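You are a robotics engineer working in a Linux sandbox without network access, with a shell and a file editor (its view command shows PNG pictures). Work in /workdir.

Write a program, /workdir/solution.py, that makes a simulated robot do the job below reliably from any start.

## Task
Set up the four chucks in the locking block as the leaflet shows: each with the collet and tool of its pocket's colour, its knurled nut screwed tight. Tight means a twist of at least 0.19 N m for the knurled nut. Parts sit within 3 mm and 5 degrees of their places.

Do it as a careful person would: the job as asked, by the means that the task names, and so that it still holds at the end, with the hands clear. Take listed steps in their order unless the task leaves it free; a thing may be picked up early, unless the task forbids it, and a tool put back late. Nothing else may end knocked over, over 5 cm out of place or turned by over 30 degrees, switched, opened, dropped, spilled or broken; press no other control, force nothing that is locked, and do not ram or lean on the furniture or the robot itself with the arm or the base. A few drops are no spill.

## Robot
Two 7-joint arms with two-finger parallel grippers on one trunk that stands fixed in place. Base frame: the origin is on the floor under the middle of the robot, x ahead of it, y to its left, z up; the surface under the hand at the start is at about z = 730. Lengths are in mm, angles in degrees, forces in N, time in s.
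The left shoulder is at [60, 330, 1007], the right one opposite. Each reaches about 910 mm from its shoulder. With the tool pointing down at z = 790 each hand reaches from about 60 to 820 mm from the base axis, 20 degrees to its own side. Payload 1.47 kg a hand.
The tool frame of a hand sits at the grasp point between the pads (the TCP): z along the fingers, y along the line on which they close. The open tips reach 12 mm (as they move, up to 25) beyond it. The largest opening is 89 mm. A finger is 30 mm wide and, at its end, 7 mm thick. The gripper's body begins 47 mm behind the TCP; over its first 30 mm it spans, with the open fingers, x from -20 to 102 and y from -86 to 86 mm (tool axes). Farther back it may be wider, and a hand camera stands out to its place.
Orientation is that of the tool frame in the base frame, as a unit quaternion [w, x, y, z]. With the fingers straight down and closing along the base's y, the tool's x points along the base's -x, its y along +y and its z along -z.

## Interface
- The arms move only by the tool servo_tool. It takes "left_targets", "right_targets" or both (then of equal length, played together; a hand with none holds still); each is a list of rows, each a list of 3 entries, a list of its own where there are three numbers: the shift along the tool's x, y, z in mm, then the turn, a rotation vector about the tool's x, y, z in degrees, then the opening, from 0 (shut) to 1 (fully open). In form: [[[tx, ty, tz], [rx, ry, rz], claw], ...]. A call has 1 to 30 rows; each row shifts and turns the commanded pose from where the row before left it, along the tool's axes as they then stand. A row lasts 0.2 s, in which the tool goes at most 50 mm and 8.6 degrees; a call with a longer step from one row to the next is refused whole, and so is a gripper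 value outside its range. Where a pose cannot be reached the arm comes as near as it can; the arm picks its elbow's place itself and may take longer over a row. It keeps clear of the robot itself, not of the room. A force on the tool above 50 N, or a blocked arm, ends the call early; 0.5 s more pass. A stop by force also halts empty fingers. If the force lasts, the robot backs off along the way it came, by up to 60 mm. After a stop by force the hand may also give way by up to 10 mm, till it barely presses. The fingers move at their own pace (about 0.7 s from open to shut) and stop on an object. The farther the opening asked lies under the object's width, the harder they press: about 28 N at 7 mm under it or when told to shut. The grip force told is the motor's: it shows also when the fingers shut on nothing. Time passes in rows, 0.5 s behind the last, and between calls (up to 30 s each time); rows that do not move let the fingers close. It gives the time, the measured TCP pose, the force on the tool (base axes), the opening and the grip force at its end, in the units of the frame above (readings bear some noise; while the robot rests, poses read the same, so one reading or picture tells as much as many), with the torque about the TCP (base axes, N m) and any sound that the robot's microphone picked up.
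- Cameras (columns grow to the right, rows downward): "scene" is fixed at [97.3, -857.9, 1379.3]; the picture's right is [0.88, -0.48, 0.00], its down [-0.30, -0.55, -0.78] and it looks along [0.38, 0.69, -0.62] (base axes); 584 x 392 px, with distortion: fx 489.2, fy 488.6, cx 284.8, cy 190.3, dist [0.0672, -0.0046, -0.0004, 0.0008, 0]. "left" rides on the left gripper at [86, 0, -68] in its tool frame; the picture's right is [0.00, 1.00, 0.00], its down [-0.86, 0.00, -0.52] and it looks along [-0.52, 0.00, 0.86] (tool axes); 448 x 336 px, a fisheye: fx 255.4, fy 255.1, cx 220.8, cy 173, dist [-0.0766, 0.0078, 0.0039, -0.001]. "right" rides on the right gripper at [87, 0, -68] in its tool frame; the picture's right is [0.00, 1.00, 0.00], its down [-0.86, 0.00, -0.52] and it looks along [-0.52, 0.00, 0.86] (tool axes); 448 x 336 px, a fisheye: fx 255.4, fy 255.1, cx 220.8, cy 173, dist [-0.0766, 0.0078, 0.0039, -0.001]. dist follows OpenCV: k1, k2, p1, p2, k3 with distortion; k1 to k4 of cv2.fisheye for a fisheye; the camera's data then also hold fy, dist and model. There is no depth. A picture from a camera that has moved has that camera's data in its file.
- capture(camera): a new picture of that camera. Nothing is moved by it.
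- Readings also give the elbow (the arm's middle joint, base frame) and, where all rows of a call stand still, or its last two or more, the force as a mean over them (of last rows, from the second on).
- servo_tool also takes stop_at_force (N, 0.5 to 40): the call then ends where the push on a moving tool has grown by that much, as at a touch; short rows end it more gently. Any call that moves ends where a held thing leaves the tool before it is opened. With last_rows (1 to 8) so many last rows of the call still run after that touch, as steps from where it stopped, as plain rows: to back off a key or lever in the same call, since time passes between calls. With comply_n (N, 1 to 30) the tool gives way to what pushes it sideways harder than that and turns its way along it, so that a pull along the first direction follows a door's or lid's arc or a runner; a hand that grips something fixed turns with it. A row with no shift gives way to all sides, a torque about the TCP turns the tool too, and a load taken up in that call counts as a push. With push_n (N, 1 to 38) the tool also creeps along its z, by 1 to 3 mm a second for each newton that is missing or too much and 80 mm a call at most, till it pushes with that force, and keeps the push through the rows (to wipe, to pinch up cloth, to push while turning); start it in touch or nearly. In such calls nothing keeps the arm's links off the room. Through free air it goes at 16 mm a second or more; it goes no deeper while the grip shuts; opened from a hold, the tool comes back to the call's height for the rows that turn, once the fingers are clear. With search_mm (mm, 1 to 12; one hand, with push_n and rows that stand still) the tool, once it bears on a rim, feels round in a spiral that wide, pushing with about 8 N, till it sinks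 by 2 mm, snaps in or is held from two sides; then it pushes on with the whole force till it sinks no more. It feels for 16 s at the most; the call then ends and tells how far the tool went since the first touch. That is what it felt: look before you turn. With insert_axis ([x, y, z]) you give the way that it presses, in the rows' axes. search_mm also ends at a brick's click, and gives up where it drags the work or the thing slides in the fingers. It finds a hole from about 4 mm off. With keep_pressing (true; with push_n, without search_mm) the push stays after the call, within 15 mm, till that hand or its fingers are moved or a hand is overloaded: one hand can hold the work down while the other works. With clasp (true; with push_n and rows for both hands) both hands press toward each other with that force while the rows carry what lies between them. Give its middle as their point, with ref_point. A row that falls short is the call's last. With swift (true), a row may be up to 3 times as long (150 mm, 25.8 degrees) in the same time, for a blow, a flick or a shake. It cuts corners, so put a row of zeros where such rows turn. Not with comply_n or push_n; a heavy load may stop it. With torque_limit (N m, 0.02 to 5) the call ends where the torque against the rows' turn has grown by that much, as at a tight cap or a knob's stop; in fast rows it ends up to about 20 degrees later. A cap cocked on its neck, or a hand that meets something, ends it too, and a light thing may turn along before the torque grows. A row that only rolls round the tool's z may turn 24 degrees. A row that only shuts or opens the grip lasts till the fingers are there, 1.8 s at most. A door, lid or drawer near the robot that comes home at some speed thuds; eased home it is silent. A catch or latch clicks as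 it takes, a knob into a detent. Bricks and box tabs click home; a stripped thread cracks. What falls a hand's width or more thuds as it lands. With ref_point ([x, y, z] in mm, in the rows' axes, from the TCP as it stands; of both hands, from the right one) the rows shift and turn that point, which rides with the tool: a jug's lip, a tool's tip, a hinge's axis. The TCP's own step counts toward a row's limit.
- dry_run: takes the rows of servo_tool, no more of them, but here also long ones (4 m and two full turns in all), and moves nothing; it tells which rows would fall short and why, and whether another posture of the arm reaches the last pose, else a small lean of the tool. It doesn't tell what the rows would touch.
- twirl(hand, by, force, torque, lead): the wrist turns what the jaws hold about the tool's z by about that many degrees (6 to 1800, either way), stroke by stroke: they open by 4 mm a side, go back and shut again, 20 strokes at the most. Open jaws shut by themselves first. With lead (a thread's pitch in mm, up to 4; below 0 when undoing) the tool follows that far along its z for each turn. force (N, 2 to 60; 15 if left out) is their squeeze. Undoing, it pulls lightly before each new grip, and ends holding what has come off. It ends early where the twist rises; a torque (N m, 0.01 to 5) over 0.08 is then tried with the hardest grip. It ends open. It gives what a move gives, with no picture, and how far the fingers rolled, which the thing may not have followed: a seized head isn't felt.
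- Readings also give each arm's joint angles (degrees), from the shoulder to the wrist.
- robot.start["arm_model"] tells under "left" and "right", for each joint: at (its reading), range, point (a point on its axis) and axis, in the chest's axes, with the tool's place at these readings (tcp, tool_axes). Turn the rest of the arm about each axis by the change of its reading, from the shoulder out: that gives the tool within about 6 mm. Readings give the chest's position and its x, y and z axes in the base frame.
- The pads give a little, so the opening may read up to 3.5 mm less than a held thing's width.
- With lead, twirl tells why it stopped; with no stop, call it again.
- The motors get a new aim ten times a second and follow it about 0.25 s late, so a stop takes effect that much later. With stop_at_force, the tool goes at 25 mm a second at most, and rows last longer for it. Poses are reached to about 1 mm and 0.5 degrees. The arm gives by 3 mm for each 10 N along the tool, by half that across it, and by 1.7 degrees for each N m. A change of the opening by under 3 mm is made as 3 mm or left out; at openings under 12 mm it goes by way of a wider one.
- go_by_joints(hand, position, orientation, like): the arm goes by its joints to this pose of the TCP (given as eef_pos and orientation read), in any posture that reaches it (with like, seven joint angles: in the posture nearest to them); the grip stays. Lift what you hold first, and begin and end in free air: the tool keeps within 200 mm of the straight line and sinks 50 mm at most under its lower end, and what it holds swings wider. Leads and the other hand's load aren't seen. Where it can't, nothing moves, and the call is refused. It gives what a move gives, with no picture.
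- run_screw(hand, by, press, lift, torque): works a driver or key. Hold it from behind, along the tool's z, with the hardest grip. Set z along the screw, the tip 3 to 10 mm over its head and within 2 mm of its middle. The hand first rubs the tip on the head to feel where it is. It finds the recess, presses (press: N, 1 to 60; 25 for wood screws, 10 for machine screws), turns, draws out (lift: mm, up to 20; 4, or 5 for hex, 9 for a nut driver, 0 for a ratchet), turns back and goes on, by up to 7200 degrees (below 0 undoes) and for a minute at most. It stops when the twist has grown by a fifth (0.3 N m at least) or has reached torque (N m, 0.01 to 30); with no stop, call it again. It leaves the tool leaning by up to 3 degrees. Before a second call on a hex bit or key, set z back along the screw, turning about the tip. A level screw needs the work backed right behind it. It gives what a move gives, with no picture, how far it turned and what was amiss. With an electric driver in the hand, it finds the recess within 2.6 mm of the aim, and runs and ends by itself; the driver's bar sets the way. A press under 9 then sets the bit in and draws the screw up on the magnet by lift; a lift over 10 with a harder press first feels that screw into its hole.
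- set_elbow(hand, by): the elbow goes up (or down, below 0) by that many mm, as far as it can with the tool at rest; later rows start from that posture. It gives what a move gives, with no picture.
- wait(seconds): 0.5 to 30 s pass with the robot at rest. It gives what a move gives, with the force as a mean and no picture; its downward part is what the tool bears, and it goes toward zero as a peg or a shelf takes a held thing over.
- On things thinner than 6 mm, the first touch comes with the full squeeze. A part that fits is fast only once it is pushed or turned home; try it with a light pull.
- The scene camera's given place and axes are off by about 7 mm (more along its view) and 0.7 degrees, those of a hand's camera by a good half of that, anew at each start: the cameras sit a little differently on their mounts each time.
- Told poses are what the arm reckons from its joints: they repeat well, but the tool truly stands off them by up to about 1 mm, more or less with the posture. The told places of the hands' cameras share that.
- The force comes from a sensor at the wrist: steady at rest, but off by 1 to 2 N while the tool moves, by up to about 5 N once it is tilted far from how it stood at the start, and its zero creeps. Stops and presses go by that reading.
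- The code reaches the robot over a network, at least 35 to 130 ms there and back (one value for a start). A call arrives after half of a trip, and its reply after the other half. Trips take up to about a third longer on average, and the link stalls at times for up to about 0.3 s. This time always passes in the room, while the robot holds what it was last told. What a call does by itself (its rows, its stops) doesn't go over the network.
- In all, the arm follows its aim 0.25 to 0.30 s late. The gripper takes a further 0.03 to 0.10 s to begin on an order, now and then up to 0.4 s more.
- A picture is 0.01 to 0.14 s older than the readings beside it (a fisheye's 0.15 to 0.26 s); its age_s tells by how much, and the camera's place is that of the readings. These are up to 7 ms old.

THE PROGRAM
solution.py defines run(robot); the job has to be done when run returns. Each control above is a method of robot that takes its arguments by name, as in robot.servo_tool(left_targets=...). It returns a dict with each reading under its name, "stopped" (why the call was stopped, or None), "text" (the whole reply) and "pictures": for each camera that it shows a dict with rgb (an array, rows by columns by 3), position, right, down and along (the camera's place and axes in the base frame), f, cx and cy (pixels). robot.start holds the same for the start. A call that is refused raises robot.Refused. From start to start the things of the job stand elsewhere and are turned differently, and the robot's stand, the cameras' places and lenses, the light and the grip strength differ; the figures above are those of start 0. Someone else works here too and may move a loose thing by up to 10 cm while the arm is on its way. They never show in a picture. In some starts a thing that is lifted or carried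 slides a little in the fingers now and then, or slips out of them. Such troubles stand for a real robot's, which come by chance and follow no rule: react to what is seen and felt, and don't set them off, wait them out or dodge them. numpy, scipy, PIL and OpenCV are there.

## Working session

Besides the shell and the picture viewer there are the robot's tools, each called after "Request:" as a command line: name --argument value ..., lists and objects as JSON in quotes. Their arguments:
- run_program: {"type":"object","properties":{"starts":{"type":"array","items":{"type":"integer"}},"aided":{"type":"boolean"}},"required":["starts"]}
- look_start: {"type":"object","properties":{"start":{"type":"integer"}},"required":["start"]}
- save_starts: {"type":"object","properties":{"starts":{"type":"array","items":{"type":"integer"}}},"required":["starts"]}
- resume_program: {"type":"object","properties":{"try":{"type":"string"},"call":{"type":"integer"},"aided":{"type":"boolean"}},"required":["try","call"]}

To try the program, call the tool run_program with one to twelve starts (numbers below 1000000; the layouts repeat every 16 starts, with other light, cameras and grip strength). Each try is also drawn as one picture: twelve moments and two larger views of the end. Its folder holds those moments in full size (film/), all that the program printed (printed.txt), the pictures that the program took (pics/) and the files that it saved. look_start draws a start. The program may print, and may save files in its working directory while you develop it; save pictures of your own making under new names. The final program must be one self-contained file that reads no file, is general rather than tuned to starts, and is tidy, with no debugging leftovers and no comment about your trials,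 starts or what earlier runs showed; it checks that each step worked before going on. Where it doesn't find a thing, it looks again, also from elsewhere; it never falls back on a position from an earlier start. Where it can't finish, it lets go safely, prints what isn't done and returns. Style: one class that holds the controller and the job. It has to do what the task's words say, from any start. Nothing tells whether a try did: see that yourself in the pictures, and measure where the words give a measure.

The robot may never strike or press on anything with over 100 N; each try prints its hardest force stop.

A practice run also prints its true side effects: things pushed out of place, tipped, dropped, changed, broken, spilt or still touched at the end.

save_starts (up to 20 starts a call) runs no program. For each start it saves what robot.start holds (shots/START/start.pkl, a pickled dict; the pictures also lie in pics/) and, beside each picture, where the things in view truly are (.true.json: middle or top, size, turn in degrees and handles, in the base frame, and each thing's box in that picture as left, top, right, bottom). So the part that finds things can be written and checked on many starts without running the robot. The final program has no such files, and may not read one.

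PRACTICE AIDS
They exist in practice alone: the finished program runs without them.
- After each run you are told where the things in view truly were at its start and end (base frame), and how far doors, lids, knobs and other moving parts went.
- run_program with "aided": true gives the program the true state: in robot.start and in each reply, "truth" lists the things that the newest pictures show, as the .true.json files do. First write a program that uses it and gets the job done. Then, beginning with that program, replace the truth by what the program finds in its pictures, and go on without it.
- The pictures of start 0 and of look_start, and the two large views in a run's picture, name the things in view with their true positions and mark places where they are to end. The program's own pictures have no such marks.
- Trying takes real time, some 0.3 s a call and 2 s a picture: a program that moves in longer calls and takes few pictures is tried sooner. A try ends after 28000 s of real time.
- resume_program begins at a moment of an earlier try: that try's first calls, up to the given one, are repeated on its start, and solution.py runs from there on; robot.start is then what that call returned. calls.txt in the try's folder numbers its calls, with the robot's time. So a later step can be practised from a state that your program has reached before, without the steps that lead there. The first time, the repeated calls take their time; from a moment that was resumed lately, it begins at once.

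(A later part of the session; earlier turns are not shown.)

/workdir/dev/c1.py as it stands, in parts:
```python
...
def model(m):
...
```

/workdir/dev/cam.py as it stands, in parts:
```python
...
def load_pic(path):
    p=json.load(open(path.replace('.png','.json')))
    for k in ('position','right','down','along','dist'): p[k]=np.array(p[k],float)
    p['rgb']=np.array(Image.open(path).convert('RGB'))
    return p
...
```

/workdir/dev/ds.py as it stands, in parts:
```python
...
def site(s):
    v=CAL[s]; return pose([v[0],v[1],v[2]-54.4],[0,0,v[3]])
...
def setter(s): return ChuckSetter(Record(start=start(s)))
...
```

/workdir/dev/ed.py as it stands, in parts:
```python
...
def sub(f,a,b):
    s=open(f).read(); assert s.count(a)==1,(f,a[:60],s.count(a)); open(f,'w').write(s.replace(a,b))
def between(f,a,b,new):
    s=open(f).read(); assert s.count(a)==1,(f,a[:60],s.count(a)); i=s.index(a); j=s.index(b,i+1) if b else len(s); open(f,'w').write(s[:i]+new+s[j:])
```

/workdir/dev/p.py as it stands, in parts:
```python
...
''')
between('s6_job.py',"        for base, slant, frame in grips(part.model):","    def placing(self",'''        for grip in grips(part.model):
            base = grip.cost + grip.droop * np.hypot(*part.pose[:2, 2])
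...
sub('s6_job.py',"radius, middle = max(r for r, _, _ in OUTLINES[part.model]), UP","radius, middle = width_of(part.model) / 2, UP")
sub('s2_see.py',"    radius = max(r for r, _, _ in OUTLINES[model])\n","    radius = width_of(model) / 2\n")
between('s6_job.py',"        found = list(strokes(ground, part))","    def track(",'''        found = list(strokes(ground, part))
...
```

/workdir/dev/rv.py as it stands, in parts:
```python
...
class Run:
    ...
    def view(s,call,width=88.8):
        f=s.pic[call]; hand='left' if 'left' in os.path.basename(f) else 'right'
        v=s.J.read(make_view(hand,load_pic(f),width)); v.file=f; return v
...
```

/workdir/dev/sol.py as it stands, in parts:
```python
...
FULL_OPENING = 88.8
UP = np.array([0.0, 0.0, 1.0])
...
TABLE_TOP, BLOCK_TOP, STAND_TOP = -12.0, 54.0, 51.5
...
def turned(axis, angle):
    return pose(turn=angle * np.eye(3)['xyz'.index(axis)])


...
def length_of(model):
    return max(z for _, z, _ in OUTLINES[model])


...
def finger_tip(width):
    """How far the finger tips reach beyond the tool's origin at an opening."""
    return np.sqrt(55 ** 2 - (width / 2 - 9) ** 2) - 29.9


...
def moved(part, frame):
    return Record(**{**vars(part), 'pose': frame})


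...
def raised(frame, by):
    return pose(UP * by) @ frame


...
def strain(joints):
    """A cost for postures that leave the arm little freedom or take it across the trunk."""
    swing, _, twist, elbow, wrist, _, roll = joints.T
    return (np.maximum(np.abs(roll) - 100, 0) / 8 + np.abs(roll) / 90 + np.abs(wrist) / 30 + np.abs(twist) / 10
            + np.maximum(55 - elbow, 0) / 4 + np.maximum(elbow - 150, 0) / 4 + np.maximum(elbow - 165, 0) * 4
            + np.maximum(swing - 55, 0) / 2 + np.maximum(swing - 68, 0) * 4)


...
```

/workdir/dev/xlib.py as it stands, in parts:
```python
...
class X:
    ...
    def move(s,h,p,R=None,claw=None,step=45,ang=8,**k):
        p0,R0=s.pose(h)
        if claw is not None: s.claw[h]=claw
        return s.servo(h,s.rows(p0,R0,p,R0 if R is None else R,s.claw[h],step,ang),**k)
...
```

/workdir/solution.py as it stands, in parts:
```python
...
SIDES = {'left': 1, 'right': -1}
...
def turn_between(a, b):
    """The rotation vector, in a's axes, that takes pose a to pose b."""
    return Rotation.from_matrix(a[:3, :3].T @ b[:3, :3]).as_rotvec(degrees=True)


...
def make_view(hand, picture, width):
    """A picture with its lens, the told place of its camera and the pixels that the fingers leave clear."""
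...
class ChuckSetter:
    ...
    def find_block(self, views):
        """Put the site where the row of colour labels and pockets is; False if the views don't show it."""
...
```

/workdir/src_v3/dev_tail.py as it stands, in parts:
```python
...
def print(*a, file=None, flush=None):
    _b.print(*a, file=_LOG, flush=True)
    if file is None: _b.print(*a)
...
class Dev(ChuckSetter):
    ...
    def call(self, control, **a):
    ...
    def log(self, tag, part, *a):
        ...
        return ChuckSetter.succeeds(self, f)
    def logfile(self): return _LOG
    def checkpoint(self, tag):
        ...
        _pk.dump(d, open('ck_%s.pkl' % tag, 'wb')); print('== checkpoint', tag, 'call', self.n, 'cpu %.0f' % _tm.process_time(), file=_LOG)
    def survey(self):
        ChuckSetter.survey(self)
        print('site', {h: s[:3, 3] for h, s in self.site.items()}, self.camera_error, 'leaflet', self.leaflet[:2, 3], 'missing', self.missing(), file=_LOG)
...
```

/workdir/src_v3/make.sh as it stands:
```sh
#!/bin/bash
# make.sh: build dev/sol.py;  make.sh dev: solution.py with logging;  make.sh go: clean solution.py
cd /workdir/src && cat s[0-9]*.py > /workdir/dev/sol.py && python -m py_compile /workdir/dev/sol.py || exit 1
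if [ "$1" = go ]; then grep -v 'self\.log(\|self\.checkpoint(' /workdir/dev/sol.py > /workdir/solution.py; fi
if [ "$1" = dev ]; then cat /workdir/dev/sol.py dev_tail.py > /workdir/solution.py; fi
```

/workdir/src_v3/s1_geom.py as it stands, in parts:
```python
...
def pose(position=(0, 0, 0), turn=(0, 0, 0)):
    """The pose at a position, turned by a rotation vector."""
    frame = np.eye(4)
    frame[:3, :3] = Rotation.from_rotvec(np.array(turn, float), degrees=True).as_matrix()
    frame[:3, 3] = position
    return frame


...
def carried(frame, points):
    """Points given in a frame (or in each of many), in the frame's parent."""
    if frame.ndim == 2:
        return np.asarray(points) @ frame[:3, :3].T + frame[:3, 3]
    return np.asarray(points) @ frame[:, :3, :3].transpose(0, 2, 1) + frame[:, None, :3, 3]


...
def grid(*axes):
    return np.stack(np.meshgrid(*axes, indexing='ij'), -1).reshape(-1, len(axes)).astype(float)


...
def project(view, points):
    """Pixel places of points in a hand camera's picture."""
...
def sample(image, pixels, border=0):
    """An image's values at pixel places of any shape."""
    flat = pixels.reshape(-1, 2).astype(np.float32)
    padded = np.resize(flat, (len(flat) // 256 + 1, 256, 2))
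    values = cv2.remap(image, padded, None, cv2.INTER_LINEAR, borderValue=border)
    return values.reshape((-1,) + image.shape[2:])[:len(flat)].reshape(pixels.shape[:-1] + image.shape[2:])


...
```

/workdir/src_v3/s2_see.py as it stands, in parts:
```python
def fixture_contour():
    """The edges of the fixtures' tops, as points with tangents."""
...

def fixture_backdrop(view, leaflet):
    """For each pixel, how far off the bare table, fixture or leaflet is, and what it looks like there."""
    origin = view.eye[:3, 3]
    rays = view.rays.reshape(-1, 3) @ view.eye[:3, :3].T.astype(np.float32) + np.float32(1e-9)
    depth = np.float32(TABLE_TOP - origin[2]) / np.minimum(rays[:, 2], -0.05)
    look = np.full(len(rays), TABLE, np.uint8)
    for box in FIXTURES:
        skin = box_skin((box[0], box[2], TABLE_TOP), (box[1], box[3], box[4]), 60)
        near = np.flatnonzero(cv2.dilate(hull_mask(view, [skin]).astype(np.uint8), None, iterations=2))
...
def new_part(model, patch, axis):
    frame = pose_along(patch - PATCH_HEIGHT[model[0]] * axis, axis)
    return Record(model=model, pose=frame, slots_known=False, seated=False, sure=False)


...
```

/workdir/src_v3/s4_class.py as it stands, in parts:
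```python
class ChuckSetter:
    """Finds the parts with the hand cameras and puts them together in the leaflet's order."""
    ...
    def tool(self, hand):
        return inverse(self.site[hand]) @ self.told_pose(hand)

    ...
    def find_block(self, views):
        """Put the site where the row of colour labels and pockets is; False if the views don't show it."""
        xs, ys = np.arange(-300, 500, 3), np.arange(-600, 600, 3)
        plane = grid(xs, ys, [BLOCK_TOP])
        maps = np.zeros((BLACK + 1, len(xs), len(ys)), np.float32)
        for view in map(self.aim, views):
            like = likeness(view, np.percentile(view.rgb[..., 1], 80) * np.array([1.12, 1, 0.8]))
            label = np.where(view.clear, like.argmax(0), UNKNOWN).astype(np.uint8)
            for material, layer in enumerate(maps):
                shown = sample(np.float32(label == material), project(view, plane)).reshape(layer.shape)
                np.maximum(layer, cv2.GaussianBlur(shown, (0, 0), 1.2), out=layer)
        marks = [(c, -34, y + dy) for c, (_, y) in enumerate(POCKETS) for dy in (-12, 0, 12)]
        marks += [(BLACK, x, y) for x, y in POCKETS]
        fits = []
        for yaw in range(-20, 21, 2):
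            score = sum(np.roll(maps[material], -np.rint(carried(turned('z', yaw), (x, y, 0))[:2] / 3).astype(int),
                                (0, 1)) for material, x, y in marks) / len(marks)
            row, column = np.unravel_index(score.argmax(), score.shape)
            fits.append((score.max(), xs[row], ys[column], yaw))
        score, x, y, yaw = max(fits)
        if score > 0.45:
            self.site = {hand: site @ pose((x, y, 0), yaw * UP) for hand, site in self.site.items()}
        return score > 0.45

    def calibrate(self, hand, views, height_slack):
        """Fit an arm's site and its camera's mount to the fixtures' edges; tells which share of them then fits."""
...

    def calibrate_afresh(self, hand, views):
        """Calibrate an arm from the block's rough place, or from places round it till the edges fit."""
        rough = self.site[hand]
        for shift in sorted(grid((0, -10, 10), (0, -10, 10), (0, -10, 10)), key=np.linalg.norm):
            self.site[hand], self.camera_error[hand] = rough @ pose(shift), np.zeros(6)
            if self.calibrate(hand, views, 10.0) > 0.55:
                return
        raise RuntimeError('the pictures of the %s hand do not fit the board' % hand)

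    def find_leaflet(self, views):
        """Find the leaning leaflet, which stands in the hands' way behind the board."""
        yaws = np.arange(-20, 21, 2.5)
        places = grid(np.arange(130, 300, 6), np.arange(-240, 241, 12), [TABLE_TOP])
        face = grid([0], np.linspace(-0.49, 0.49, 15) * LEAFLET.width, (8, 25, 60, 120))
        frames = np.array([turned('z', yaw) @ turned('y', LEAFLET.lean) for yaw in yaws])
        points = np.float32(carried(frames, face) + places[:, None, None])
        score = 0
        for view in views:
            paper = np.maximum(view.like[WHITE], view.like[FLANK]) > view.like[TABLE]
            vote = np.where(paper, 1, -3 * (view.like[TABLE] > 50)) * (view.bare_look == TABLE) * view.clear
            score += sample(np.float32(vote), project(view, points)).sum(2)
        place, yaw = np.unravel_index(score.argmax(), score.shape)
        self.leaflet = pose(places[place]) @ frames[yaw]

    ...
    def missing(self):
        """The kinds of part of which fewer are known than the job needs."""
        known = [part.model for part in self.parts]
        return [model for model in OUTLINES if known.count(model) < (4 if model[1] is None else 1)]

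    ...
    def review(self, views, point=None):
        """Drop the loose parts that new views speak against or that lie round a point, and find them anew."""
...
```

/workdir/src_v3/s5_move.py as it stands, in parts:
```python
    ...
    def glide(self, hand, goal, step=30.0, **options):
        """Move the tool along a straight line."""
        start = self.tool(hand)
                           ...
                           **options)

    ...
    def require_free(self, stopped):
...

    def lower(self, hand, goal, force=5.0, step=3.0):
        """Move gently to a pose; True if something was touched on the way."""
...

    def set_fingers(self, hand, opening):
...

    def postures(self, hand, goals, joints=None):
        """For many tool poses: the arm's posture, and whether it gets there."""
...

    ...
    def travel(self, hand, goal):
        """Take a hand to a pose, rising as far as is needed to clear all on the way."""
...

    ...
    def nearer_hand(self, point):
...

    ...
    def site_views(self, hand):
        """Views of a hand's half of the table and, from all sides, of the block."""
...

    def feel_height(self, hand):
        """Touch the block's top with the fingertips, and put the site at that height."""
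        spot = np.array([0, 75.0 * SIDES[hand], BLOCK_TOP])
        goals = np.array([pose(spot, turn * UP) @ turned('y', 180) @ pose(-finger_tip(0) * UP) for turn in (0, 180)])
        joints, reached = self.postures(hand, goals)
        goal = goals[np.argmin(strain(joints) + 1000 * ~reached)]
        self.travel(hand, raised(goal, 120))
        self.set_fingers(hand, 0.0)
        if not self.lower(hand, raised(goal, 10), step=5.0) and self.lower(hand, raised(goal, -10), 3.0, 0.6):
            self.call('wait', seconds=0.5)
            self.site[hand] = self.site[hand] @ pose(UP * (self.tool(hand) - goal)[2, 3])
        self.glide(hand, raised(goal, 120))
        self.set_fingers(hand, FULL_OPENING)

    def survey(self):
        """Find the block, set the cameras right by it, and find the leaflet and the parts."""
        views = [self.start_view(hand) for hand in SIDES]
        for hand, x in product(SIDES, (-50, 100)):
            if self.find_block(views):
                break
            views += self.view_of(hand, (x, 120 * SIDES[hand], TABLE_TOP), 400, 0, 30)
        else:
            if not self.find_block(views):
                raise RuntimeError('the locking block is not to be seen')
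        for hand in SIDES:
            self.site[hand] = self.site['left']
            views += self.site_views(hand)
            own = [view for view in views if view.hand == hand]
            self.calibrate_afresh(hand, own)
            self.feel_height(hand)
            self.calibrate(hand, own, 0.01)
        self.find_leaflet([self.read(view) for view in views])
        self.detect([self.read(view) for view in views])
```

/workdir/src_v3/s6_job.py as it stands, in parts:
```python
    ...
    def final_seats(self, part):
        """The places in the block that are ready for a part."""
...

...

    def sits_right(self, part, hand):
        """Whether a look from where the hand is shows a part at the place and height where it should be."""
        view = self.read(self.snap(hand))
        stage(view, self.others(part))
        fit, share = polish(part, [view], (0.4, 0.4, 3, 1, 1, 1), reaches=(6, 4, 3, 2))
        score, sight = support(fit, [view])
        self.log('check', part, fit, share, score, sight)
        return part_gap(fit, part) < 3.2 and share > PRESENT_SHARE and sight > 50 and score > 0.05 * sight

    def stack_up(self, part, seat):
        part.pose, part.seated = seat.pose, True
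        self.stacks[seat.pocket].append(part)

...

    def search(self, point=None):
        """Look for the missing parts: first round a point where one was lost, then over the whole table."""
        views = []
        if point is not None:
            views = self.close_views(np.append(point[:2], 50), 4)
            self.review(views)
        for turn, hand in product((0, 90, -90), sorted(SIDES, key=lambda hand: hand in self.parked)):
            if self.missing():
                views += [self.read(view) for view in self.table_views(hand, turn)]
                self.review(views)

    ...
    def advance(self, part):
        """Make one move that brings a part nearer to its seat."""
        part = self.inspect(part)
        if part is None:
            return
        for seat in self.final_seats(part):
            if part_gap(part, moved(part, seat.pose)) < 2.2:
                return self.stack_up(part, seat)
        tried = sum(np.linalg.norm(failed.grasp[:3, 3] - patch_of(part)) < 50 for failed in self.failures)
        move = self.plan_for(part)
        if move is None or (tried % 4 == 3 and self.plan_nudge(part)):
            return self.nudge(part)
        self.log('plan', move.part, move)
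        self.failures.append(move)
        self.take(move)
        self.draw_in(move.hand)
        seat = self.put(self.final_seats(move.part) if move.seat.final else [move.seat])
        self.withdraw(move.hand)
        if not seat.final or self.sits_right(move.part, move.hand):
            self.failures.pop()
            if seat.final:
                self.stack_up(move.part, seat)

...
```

```bash
cd /workdir && cp -r src src_v4 && cp solution.py src_v4/solution_clean.py && cd dev && cat > q5.py <<'EOF'
from rv import *
import time
def load(d):
    J=setter(0)
    fs=sorted(glob.glob(f'{d}/pics/*.png'),key=lambda f:int(os.path.basename(f).split('_')[0]))
    S=[make_view(h,load_pic(f'{d}/pics/000_{h}.png'),88.8) for h in SIDES]
    V=[make_view('left' if 'left' in os.path.basename(f) else 'right',load_pic(f),88.8) for f in fs if not os.path.basename(f).startswith('000_')][:17] if 'runs' in d else []
    return J,S,V
def dirs():
    seen={}
    for d in sorted(glob.glob('/workdir/runs/0[123]*')):
        n=int(os.path.basename(d)[:3]); s=int(d.split('start')[1])
        if n>=16 and os.path.exists(d+'/pics/000_left.png') and len(glob.glob(d+'/pics/*.png'))>11 and open(d+'/calls.txt').readline().split()[0]=='1': seen.setdefault(s,d)
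    return seen
if __name__=='__main__':
    for s,d in dirs().items():
        J,S,V=load(d); ok=J.find_block(S); p=J.site['left']
        print(s,ok,p[:2,3],(p[:2,3]-(489,-70)+25)%50-25,turn_between(np.eye(4),p)[2].round())
EOF
OMP_NUM_THREADS=1 python3 q5.py | paste - - 
```

```text
0 True [488. -69.] [-1.  1.] 2.0	1 True [533. -72.] [-6. -2.] 2.0
2 True [488. -24.] [-1. -4.] 2.0	3 True [ 581. -123.] [-8. -3.] 4.0
11 True [491.  72.] [ 2. -8.] 2.0	12 True [533. -69.] [-6.  1.] 2.0
7 True [632.  27.] [-7. -3.] 0.0	8 True [485. -21.] [-4. -1.] 2.0
4 True [482.  33.] [-7.  3.] 0.0	5 True [635.  81.] [-4.  1.] 2.0
6 True [ 530. -120.] [-9.  0.] 2.0	9 True [635. -75.] [-4. -5.] 4.0
10 True [ 536. -123.] [-3. -3.] 2.0	13 True [590. -75.] [ 1. -5.] 0.0
14 True [485.  30.] [-4.  0.] 0.0	15 True [ 635. -117.] [-4.  3.] 2.0
20 True [488.  33.] [-1.  3.] 2.0	21 True [629.  72.] [-10.  -8.] -2.0
22 True [ 536. -123.] [-3. -3.] 0.0	16 True [491. -72.] [ 2. -2.] 0.0
17 True [521. -66.] [-18.   4.] 0.0	18 True [479. -18.] [-10.   2.] 2.0
19 True [ 587. -126.] [-2. -6.] 0.0	23 True [620.  24.] [-19.  -6.] -2.0
24 True [485. -21.] [-4. -1.] 0.0	25 True [629. -72.] [-10.  -2.] -2.0
27 True [485.  78.] [-4. -2.] 2.0	100 True [485.  24.] [-4. -6.] 0.0
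101 True [635.  81.] [-4.  1.] 2.0	102 True [ 533. -117.] [-6.  3.] 2.0
103 True [641.  24.] [ 2. -6.] -2.0	104 True [485. -21.] [-4. -1.] 0.0
105 True [629. -72.] [-10.  -2.] 4.0	106 True [ 542. -120.] [3. 0.] 0.0
107 True [488.  84.] [-1.  4.] 0.0	108 True [533. -69.] [-6.  1.] 2.0
109 True [581. -69.] [-8.  1.] 4.0	110 True [488.  27.] [-1. -3.] 0.0
111 True [ 629. -120.] [-10.   0.] 4.0	112 True [482. -72.] [-7. -2.] 2.0
113 True [536. -72.] [-3. -2.] 2.0	114 True [482. -18.] [-7.  2.] 2.0
115 True [ 584. -123.] [-5. -3.] 0.0	116 True [482.  30.] [-7.  0.] 0.0
117 True [635.  75.] [-4. -5.] 0.0	118 True [ 539. -123.] [ 0. -3.] 2.0
119 True [635.  33.] [-4.  3.] 4.0	120 True [491. -24.] [ 2. -4.] 0.0
121 True [623. -75.] [-16.  -5.] 6.0	122 True [ 533. -111.] [-6.  9.] 2.0
123 True [488.  81.] [-1.  1.] 0.0	124 True [539. -75.] [ 0. -5.] 0.0
125 True [569. -66.] [-20.   4.] 0.0	126 True [488.  27.] [-1. -3.] 2.0
127 True [ 617. -123.] [-22.  -3.] -2.0	128 True [488. -60.] [-1. 10.] 2.0
129 True [539. -75.] [ 0. -5.] 0.0	130 True [485. -24.] [-4. -4.] 0.0
131 True [ 587. -120.] [-2.  0.] 2.0	132 True [482.  33.] [-7.  3.] 2.0
133 True [626.  81.] [-13.   1.] 4.0	134 True [ 533. -120.] [-6.  0.] 0.0
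135 True [638.  27.] [-1. -3.] 2.0	136 True [482. -18.] [-7.  2.] 2.0
137 True [632. -72.] [-7. -2.] 4.0	138 True [ 536. -126.] [-3. -6.] 0.0
139 True [488.  84.] [-1.  4.] 2.0	
```

```bash
cd /workdir/dev && cat > p1.py <<'EOF'
from ed import *
sub('s2_see.py','''def fixture_backdrop(view, leaflet):''','''def contour_votes(view, frames):
    """For many placings of the fixtures: how much edge a view shows round their contour."""
    shades = view.smooth.astype(np.float32) / 256
    slope = np.sqrt(sum(np.square(change).sum(2) for change in np.gradient(shades, axis=(0, 1))))
    edges = cv2.GaussianBlur(np.minimum(slope, 8), (0, 0), 2) - cv2.GaussianBlur(np.minimum(slope, 8), (0, 0), 8)
    points = np.float32(carried(frames, fixture_contour()[::2, :3]))
    return sample(edges * view.clear, project(view, points)).sum(1)


def fixture_backdrop(view, leaflet):''')
between('s4_class.py','    def calibrate_afresh','    def find_leaflet','''    def calibrate_afresh(self, hand, views):
        """Calibrate an arm from the likeliest places round the block's rough one; tells whether the edges fit."""
        rough, shifts = self.site[hand], np.arange(-36, 37, 4)
        frames = np.array([pose((x, y, 0), yaw * UP) for x, y, yaw in grid(shifts, shifts, np.arange(-12, 13))])
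        self.camera_error[hand] = np.zeros(6)
        votes = sum(contour_votes(view, frames) for view in map(self.aim, views))
        for lift, frame in product((0, -10, 10), frames[np.argsort(-votes)[:8]]):
            self.site[hand], self.camera_error[hand] = rough @ raised(frame, lift), np.zeros(6)
            if self.calibrate(hand, views, 10.0) > 0.55:
                return True
        self.site[hand], self.camera_error[hand] = rough, np.zeros(6)
        return False

''')
EOF
python3 p1.py && ../src/make.sh && sed -n 34,40p ../src/s1_geom.py && cat > q6.py <<'EOF'
from q5 import *
rng=np.random.default_rng(int(sys.argv[1])); D=list(dirs().items())[int(sys.argv[1])%2::2]
orig=ChuckSetter.calibrate; cnt=[]
def cal(s,*a): r=orig(s,*a); cnt.append(r); return r
ChuckSetter.calibrate=cal
for s,d in D:
    J,S,V=load(d); J.find_block(S); V=S+V; out=[]
    for h in SIDES:
        J.site[h]=J.site['left']@pose(np.append(rng.uniform(-12,12,2),0),UP*rng.uniform(-4,4)); del cnt[:]; t=time.time()
        ok=J.calibrate_afresh(h,[v for v in V if v.hand==h]); p=J.site[h]
        out.append('%s n%d %.2f %s %.1f %.1fs'%(ok,len(cnt),cnt[-1],((p[:3,3]-(489,-70,742)+25)%50-25).round(1),turn_between(np.eye(4),p)[2],time.time()-t))
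    print(s,' | '.join(out),flush=True)
EOF
(OMP_NUM_THREADS=1 timeout 560 python3 q6.py 0 > q6a.txt &  OMP_NUM_THREADS=1 timeout 560 python3 q6.py 1 > q6b.txt; wait); cat q6a.txt q6b.txt
```

```text
def carried(frame, points):
    """Points given in a frame (or in each of many), in the frame's parent."""
    if frame.ndim == 2:
        return np.asarray(points) @ frame[:3, :3].T + frame[:3, 3]
    return np.asarray(points) @ frame[:, :3, :3].transpose(0, 2, 1) + frame[:, None, :3, 3]


0 True n1 0.82 [-1.   0.2 -0.4] -0.0 10.9s | True n1 0.81 [-0.   0.6 -0.1] 0.1 6.3s
2 True n1 0.79 [-1.4  0.1 -1.8] -0.2 7.1s | True n1 0.85 [-0.7 -0.   0.2] -0.0 7.1s
11 True n1 0.80 [-0.  -0.9  0.8] 0.0 7.2s | True n1 0.85 [ 0.7 -0.5  1.6] -0.1 5.6s
7 True n1 0.80 [0.6 1.2 0.4] 0.2 6.3s | True n1 0.82 [-0.1  1.   0.2] 0.1 7.3s
4 True n1 0.84 [-0.4 -0.4  0.8] 0.1 7.9s | True n1 0.84 [ 0.5 -0.7  0.4] -0.0 7.6s
6 True n1 0.84 [ 0.  -1.   0.2] -0.1 10.5s | True n1 0.84 [ 0.7 -0.1  0.8] -0.0 6.0s
10 True n1 0.81 [ 1.3 -0.7  0.9] -0.0 7.3s | True n1 0.85 [-0.2  0.   0.4] -0.0 5.3s
14 True n1 0.82 [ 0.5 -0.8  0.8] 0.0 7.3s | True n1 0.83 [-0.2  0.1  0.8] 0.0 4.9s
20 True n1 0.83 [-1.2  0.2 -0.5] -0.0 9.7s | True n1 0.79 [-0.  -0.8  0.4] -0.1 5.6s
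22 True n1 0.84 [ 0.4 -0.5  1. ] -0.1 7.5s | True n1 0.85 [-0.1 -0.1  0.1] -0.1 8.7s
17 True n1 0.84 [-0.7 -0.   0.6] -0.0 8.4s | True n1 0.86 [ 0.3  0.3 -0.1] 0.0 7.8s
19 True n1 0.78 [-0.3 -0.7  0.3] -0.1 10.0s | True n1 0.82 [-1.1 -0.1 -0.1] 0.0 6.3s
24 True n1 0.83 [ 0.7 -0.2  0.5] -0.0 9.0s | True n1 0.87 [-1.2  0.8  0.5] 0.1 6.9s
27 True n1 0.82 [-0.6 -0.6 -0.3] 0.0 7.2s | True n1 0.83 [ 0.8 -0.8  0.2] -0.2 6.1s
101 True n1 0.84 [-0.5 -1.2  1.3] -0.1 7.9s | True n1 0.82 [-0.1  1.9  0.7] 0.1 9.8s
103 True n1 0.78 [ 0.6 -1.6  0.2] -0.1 10.3s | True n1 0.80 [-0.2  0.5  1.8] 0.0 15.7s
105 True n1 0.82 [0.  0.3 1.9] 0.1 13.3s | True n1 0.83 [-0.1  0.1  2. ] -0.0 10.3s
107 True n1 0.80 [ 0.8 -0.5  0.4] -0.1 14.4s | True n1 0.84 [-0.3 -0.3 -0.1] -0.1 8.5s
109 True n1 0.83 [0.1 0.5 1. ] 0.1 6.4s | True n1 0.84 [0.3 0.4 1. ] -0.0 6.8s
111 True n1 0.80 [-0.2 -0.2  0. ] 0.0 7.3s | True n1 0.83 [ 0.7 -1.   0.9] -0.1 4.8s
113 True n1 0.84 [-1.  -0.1  0.6] -0.0 6.1s | True n1 0.82 [-0.4 -0.2  0.7] -0.0 5.3s
115 True n1 0.80 [-0.  -0.7  0.9] -0.1 6.1s | True n1 0.83 [0.8 0.2 0.9] 0.0 5.6s
117 True n1 0.83 [-0.1 -0.6  0.6] 0.0 5.3s | True n1 0.82 [ 0.6 -0.7  0.1] -0.0 4.2s
119 True n1 0.80 [-0.1 -0.3 -0.1] 0.0 4.3s | True n1 0.83 [0.5 0.2 0.5] 0.0 5.0s
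121 True n1 0.82 [ 0.3 -0.2  0.9] 0.1 6.0s | True n1 0.84 [0.2 0.3 0.4] -0.0 4.2s
123 True n1 0.81 [ 0.9 -0.4  1.2] 0.1 4.5s | True n1 0.84 [0.4 0.6 1. ] -0.0 4.9s
125 True n1 0.83 [-0.1 -1.1  0.4] 0.0 5.0s | True n1 0.84 [-0.1 -0.6  0.1] -0.0 6.7s
127 True n1 0.80 [-0.7 -0.8  1.3] 0.0 4.6s | True n1 0.83 [ 0.1 -0.2  0.1] 0.0 6.0s
129 True n1 0.86 [0.3 0.6 1.9] 0.1 5.2s | True n1 0.88 [-0.1 -0.2  0.2] 0.0 5.0s
131 True n1 0.80 [-0.  -0.3  1. ] -0.0 8.9s | True n1 0.82 [-0.6 -1.1  0.3] 0.0 5.5s
133 True n1 0.83 [ 0.3  0.9 -0.1] 0.0 6.2s | True n1 0.83 [ 0.7  1.8 -8.7] 0.4 3.2s
135 True n1 0.80 [ 0.7 -0.1  1.4] 0.1 8.0s | True n1 0.83 [0.3 0.7 0.4] -0.0 5.3s
1 True n1 0.81 [-0.6 -1.1 -0.2] -0.0 10.9s | True n1 0.86 [0.4 0.3 1.3] -0.1 6.6s
3 True n1 0.80 [-0.  -0.1  0.6] -0.0 7.2s | True n1 0.82 [-0.   0.1  0.6] 0.0 7.2s
12 True n1 0.83 [ 1.1 -0.6  1.5] 0.1 7.2s | True n1 0.84 [0.3 0.5 0.1] 0.0 4.8s
8 True n1 0.84 [-0.5 -0.2  1.2] 0.0 6.0s | True n1 0.87 [-0.4 -1.  -0.5] -0.0 6.7s
5 True n1 0.83 [ 0.6 -0.4  1.3] -0.0 8.4s | True n1 0.83 [-0.3 -0.   0.3] 0.0 8.5s
9 True n1 0.83 [ 0.9 -0.5  1.4] 0.0 8.1s | True n1 0.83 [0.4 0.2 0.7] -0.0 6.1s
13 True n1 0.84 [-0.1  0.1  0.7] -0.0 6.6s | True n1 0.85 [-0.2  0.1  0.2] 0.0 6.2s
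15 True n1 0.81 [-0.6 -0.4  2.1] 0.0 7.0s | True n1 0.83 [0.4 0.  0.6] 0.0 4.4s
21 True n1 0.81 [ 0.4 -1.1  0.8] -0.1 10.0s | True n1 0.84 [ 0.2 -0.4 -0.1] -0.1 5.7s
16 True n1 0.84 [-0.1 -0.4  0.4] -0.0 6.9s | True n1 0.82 [0.2 0.4 0.3] -0.1 9.7s
18 True n1 0.82 [-1.8 -0.3  0.2] -0.1 8.5s | True n1 0.80 [-0.1 -0.3  1.2] -0.0 6.9s
23 True n1 0.80 [ 0.2 -0.8  0.6] 0.0 8.1s | True n1 0.84 [-0.   0.6  0.4] 0.0 5.6s
25 True n1 0.84 [-0.1  0.4  0.8] 0.0 8.5s | True n1 0.82 [-0.1 -1.3 -0.5] -0.1 8.1s
100 True n1 0.82 [ 0.1 -1.3  1.1] 0.0 8.7s | True n1 0.84 [-0.2  0.5  1.1] -0.0 5.6s
102 True n1 0.82 [ 0.  -0.1  0.2] 0.1 7.7s | True n1 0.84 [-0.1 -0.2  0.6] -0.0 8.0s
104 True n1 0.82 [ 1.2 -0.1  0.4] 0.1 14.0s | True n1 0.85 [-1.9  1.1  0.8] 0.1 10.1s
106 True n1 0.80 [ 0.9 -1.2  0.2] -0.0 11.5s | True n1 0.83 [ 1.6 -1.2 -0. ] -0.2 12.4s
108 True n1 0.83 [-1.2 -0.5  1.3] -0.1 8.8s | True n1 0.83 [0.4 1.1 2.4] -0.1 11.0s
110 True n1 0.81 [ 0.5 -0.2  0.9] 0.1 8.3s | True n1 0.85 [0.1 0.7 0.7] -0.0 8.1s
112 True n1 0.83 [-0.3  0.8  1.1] 0.0 8.1s | True n1 0.81 [ 0.1 -0.2 -0.2] -0.0 7.1s
114 True n1 0.84 [-1. -0.  1.] -0.0 5.3s | True n1 0.84 [-0.7  0.2  1.4] 0.1 5.4s
116 True n1 0.83 [ 0.3 -0.2  0.6] 0.0 6.1s | True n1 0.84 [-0.3  0.7  0.9] 0.0 6.6s
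118 True n1 0.82 [ 0.  -0.9  0.3] -0.0 5.1s | True n1 0.84 [ 0.  -0.8  0.5] -0.2 4.7s
120 True n1 0.85 [-0.8  0.1 -0.5] 0.1 4.6s | True n1 0.87 [ 0.2 -0.6  1. ] -0.0 4.4s
122 True n1 0.82 [-1.  -0.4  0.1] -0.1 4.9s | True n1 0.80 [-0.5  0.2  2.1] -0.1 5.0s
124 True n1 0.83 [ 0.3 -0.2  0.4] 0.0 4.4s | True n1 0.84 [0.6 0.6 0.4] -0.0 5.0s
126 True n1 0.80 [-0.   0.7  0. ] -0.0 5.1s | True n1 0.84 [0.1 0.4 0.5] -0.1 5.7s
128 True n1 0.82 [ 0.2 -0.2  0.5] -0.0 5.7s | True n1 0.82 [ 0.2 -0.2  0.2] -0.1 4.8s
130 True n1 0.81 [-0.4 -1.4  1.3] -0.0 5.9s | True n1 0.83 [-0.6 -0.6  0.8] -0.0 5.3s
132 True n1 0.81 [ 0.5 -0.7  0.5] 0.0 5.4s | True n1 0.84 [ 0.8 -0.   0.7] -0.1 8.0s
134 True n1 0.85 [ 0.3 -0.7  0.5] -0.1 5.4s | True n1 0.85 [0.1 0.5 0.5] 0.0 6.2s
136 True n1 0.84 [ 1.1 -0.2  0.4] 0.1 8.6s | True n1 0.87 [-0.5  0.5  0.5] 0.0 7.3s
138 True n1 0.81 [1.6 0.8 0.9] 0.2 7.3s | True n1 0.84 [-0.   0.6  0.1] -0.0 6.0s
```

```bash
cd /workdir/dev && cat > p2.py <<'EOF'
from ed import *
sub('s2_see.py','''    slope = np.sqrt(sum(np.square(change).sum(2) for change in np.gradient(shades, axis=(0, 1))))
    edges = cv2.GaussianBlur(np.minimum(slope, 8), (0, 0), 2) - cv2.GaussianBlur(np.minimum(slope, 8), (0, 0), 8)
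    points = np.float32(carried(frames, fixture_contour()[::2, :3]))
    return sample(edges * view.clear, project(view, points)).sum(1)
''','''    slope = np.sqrt(sum(np.square(change).sum(2) for change in np.gradient(shades, axis=(0, 1)))).clip(max=8)
    edges = (cv2.GaussianBlur(slope, (0, 0), 2) - cv2.GaussianBlur(slope, (0, 0), 8)) * view.clear
    return sample(edges, project(view, carried(frames, fixture_contour()[::2, :3]))).sum(1)
''')
sub('s4_class.py','''        rough, shifts = self.site[hand], np.arange(-36, 37, 4)
        frames = np.array([pose((x, y, 0), yaw * UP) for x, y, yaw in grid(shifts, shifts, np.arange(-12, 13))])
''','''        rough, shifts, yaws = self.site[hand], np.arange(-36, 37, 6), np.arange(-12, 13, 1.5)
        frames = np.array([pose((x, y, 0), yaw * UP) for x, y, yaw in grid(shifts, shifts, yaws)])
''')
sub('s4_class.py','''            self.site = {hand: site @ pose((x, y, 0), yaw * UP) for hand, site in self.site.items()}
''','''            for hand in {view.hand for view in views}:
                self.site[hand] = self.site[hand] @ pose((x, y, 0), yaw * UP)
''')
between('s5_move.py','    def feel_height','    def survey','''    def touch(self, hand, spot):
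        """Feel for a point from above with the fingertips; gives how far over it they meet something, else -inf."""
        goals = np.array([pose(spot, turn * UP) @ turned('y', 180) @ pose(-finger_tip(0) * UP) for turn in (0, 180)])
        joints, reached = self.postures(hand, goals)
        goal = goals[np.argmin(strain(joints) + 1000 * ~reached)]
        self.travel(hand, raised(goal, 120))
        self.set_fingers(hand, 0.0)
        touched = self.lower(hand, raised(goal, 10), step=5.0) or self.lower(hand, raised(goal, -10), 3.0, 0.6)
        self.call('wait', seconds=0.5)
        height = (self.tool(hand) - goal)[2, 3] if touched else -np.inf
        self.log('touch', None, hand, np.array(spot), height, np.array(self.state[hand + '_contact_force']))
        self.require_free(self.glide(hand, raised(goal, 120)))
        self.set_fingers(hand, FULL_OPENING)
        return height

    def get_bearings(self, hand, views):
        """Calibrate an arm by its old views and new ones, and by a touch on the block's top; gives all those views."""
        for _ in range(3):
            views = views + self.site_views(hand)
            if self.calibrate_afresh(hand, views):
                height = self.touch(hand, (0, 75.0 * SIDES[hand], BLOCK_TOP))
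                if abs(height) < 8:
                    self.site[hand] = self.site[hand] @ pose(UP * height)
                self.calibrate(hand, views, 0.01)
                return views
            self.find_block(views)
        raise RuntimeError('the pictures of the %s hand do not fit the board' % hand)

''')
between('s5_move.py','''        for hand in SIDES:
            self.site[hand] = self.site['left']''','        self.find_leaflet(','''        left = self.get_bearings('left', [view for view in views if view.hand == 'left'])
        self.site['right'] = self.site['left']
        views = left + self.get_bearings('right', [view for view in views if view.hand == 'right'])
''')
sub('s6_job.py','''    def stack_up(self, part, seat):''','''    def feels_right(self, part, hand):
        """Whether a part is a tool whose tip a light touch finds where it should be; in a collet it shows few edges."""
        return part.model[0] == 'tool' and abs(self.touch(hand, carried(part.pose, UP * length_of(part.model)))) < 2.5

    def stack_up(self, part, seat):''')
sub('s6_job.py','''    def search(self, point=None):
        """Look for the missing parts: first round a point where one was lost, then over the whole table."""
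''','''    def feel_for_tools(self):
        """Feel whether a missing tool stands in its collet."""
        for part in [new_part(model, np.zeros(3), UP) for model in self.missing()]:
            for seat in self.final_seats(part):
                if self.feels_right(moved(part, seat.pose), self.nearer_hand(seat.pose[:3, 3])):
                    self.parts.append(part)
                    self.stack_up(part, seat)

    def search(self, point=None):
        """Look for the missing parts: round a point where one was lost, in the collets, then over the whole table."""
''')
sub('s6_job.py','''            self.review(views)
        for turn, hand in product((0, 90, -90)''','''            self.review(views)
        self.feel_for_tools()
        for turn, hand in product((0, 90, -90)''')
sub('s6_job.py','''        if not seat.final or self.sits_right(move.part, move.hand):''','''        if not seat.final or self.sits_right(move.part, move.hand) or self.feels_right(move.part, move.hand):''')
sub('dev_tail.py','''    def logfile(self)''','''    def sits_right(self, part, hand):
        return ChuckSetter.sits_right(self, part, hand) and not (part.model[0] == 'tool' and _os.path.exists('/workdir/dev/blind.txt'))
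    def logfile(self)''')
EOF
python3 p2.py && ../src/make.sh dev && tail -22 ../src/s5_move.py && touch blind.txt && echo /workdir/runs/034_start138/ck_end.pkl > resume.txt
(OMP_NUM_THREADS=1 timeout 560 python3 q6.py 2 > q6a.txt &  OMP_NUM_THREADS=1 timeout 560 python3 q6.py 3 > q6b.txt; wait); cat q6a.txt q6b.txt | grep -c "True n1 .*True n1"; cat q6a.txt q6b.txt | grep -v "True n1 .*True n1"; head -3 q6a.txt; sed -n 620,626p ../runs/034_start138/calls.txt
```

```text
                if abs(height) < 8:
                    self.site[hand] = self.site[hand] @ pose(UP * height)
                self.calibrate(hand, views, 0.01)
                return views
            self.find_block(views)
        raise RuntimeError('the pictures of the %s hand do not fit the board' % hand)

    def survey(self):
        """Find the block, set the cameras right by it, and find the leaflet and the parts."""
        views = [self.start_view(hand) for hand in SIDES]
        for hand, x in product(SIDES, (-50, 100)):
            if self.find_block(views):
                break
            views += self.view_of(hand, (x, 120 * SIDES[hand], TABLE_TOP), 400, 0, 30)
        else:
            if not self.find_block(views):
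                raise RuntimeError('the locking block is not to be seen')
        left = self.get_bearings('left', [view for view in views if view.hand == 'left'])
        self.site['right'] = self.site['left']
        views = left + self.get_bearings('right', [view for view in views if view.hand == 'right'])
        self.find_leaflet([self.read(view) for view in views])
        self.detect([self.read(view) for view in views])
67
0 True n1 0.82 [-1.   0.2 -0.5] -0.0 2.5s | True n1 0.81 [-0.   0.6 -0.2] 0.1 1.8s
2 True n1 0.79 [-1.4  0.1 -1.8] -0.2 2.6s | True n1 0.85 [-0.7 -0.   0.2] -0.0 2.8s
11 True n1 0.80 [-0.1 -0.9  0.8] 0.0 2.5s | True n1 0.85 [ 0.7 -0.5  1.6] -0.1 2.4s
620 856.7 s wait
621 857.8 s servo_tool
622 859.2 s servo_tool
623 860.3 s wait
624 860.3 s capture
625 861.7 s servo_tool
626 862.7 s go_by_joints
```

Request:
resume_program --try "034_start138" --call 625 --aided true

```text
start 138: the program ran to its end; ended at 1744 s after 457 calls; force stops 0; side effects: none; picture: runs/036_start138/film.png
truly, at the start (base frame, mm): collet chuck middle [424.0, 15.0, 788.0], turned -70.0 degrees; red collet middle [533.0, 270.0, 759.0], turned -103.0 degrees; twist drill middle [579.0, -425.0, 788.0], turned -90.0 degrees; collet chuck middle [628.0, 292.0, 776.0], turned -11.0 degrees; yellow collet middle [460.0, -103.0, 759.0], turned 94.0 degrees; reamer middle [579.0, -475.0, 789.0], turned -90.0 degrees; collet chuck middle [645.0, 22.0, 788.0], turned -141.0 degrees; green collet middle [370.0, 271.0, 759.0], turned 100.0 degrees; edge finder middle [579.0, -375.0, 781.0], turned -90.0 degrees; collet chuck middle [657.0, 202.0, 788.0], turned 144.0 degrees; blue collet middle [649.0, -71.0, 759.0], turned 119.0 degrees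; spot drill middle [579.0, -325.0, 783.0], turned -90.0 degrees; knurled nut middle [444.0, -514.0, 753.0], turned -147.0 degrees; knurled nut middle [378.0, -127.0, 753.0], turned 119.0 degrees; knurled nut middle [666.0, -387.0, 753.0], turned -116.0 degrees; knurled nut middle [384.0, -331.0, 753.0], turned -162.0 degrees
truly, at the end (base frame, mm): collet chuck middle [539.0, -8.0, 794.0], turned -90.0 degrees; red collet middle [539.0, -7.0, 835.0], turned -64.0 degrees; twist drill middle [539.0, -7.0, 864.0], turned -62.0 degrees; collet chuck middle [539.0, -82.0, 794.0], turned -88.0 degrees; yellow collet middle [539.0, -82.0, 835.0], turned 58.0 degrees; reamer middle [539.0, -82.0, 865.0], turned -61.0 degrees; collet chuck middle [539.0, -232.0, 794.0], turned -89.0 degrees; green collet middle [539.0, -158.0, 835.0], turned 82.0 degrees; edge finder middle [539.0, -158.0, 857.0], turned -75.0 degrees; collet chuck middle [539.0, -157.0, 794.0], turned 92.0 degrees; blue collet middle [540.0, -232.0, 835.0], turned 131.0 degrees; spot drill middle [540.0, -232.0, 859.0], turned -78.0 degrees; knurled nut middle [444.0, -514.0, 753.0], turned -147.0 degrees; knurled nut middle [539.0, -157.0, 841.0], turned 124.0 degrees; knurled nut middle [539.0, -82.0, 841.0], turned -102.0 degrees; knurled nut middle [539.0, -8.0, 841.0], turned -130.0 degrees
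   #424 STOP twirl: the twist at the wrist rose to the torque asked for
   #443 STOP twirl: the twist at the wrist rose to the torque asked for
   #453 STOP twirl: the twist at the wrist rose to the torque asked for
Not done: the blue pocket lacks its tool, nut.
real 452 s
```

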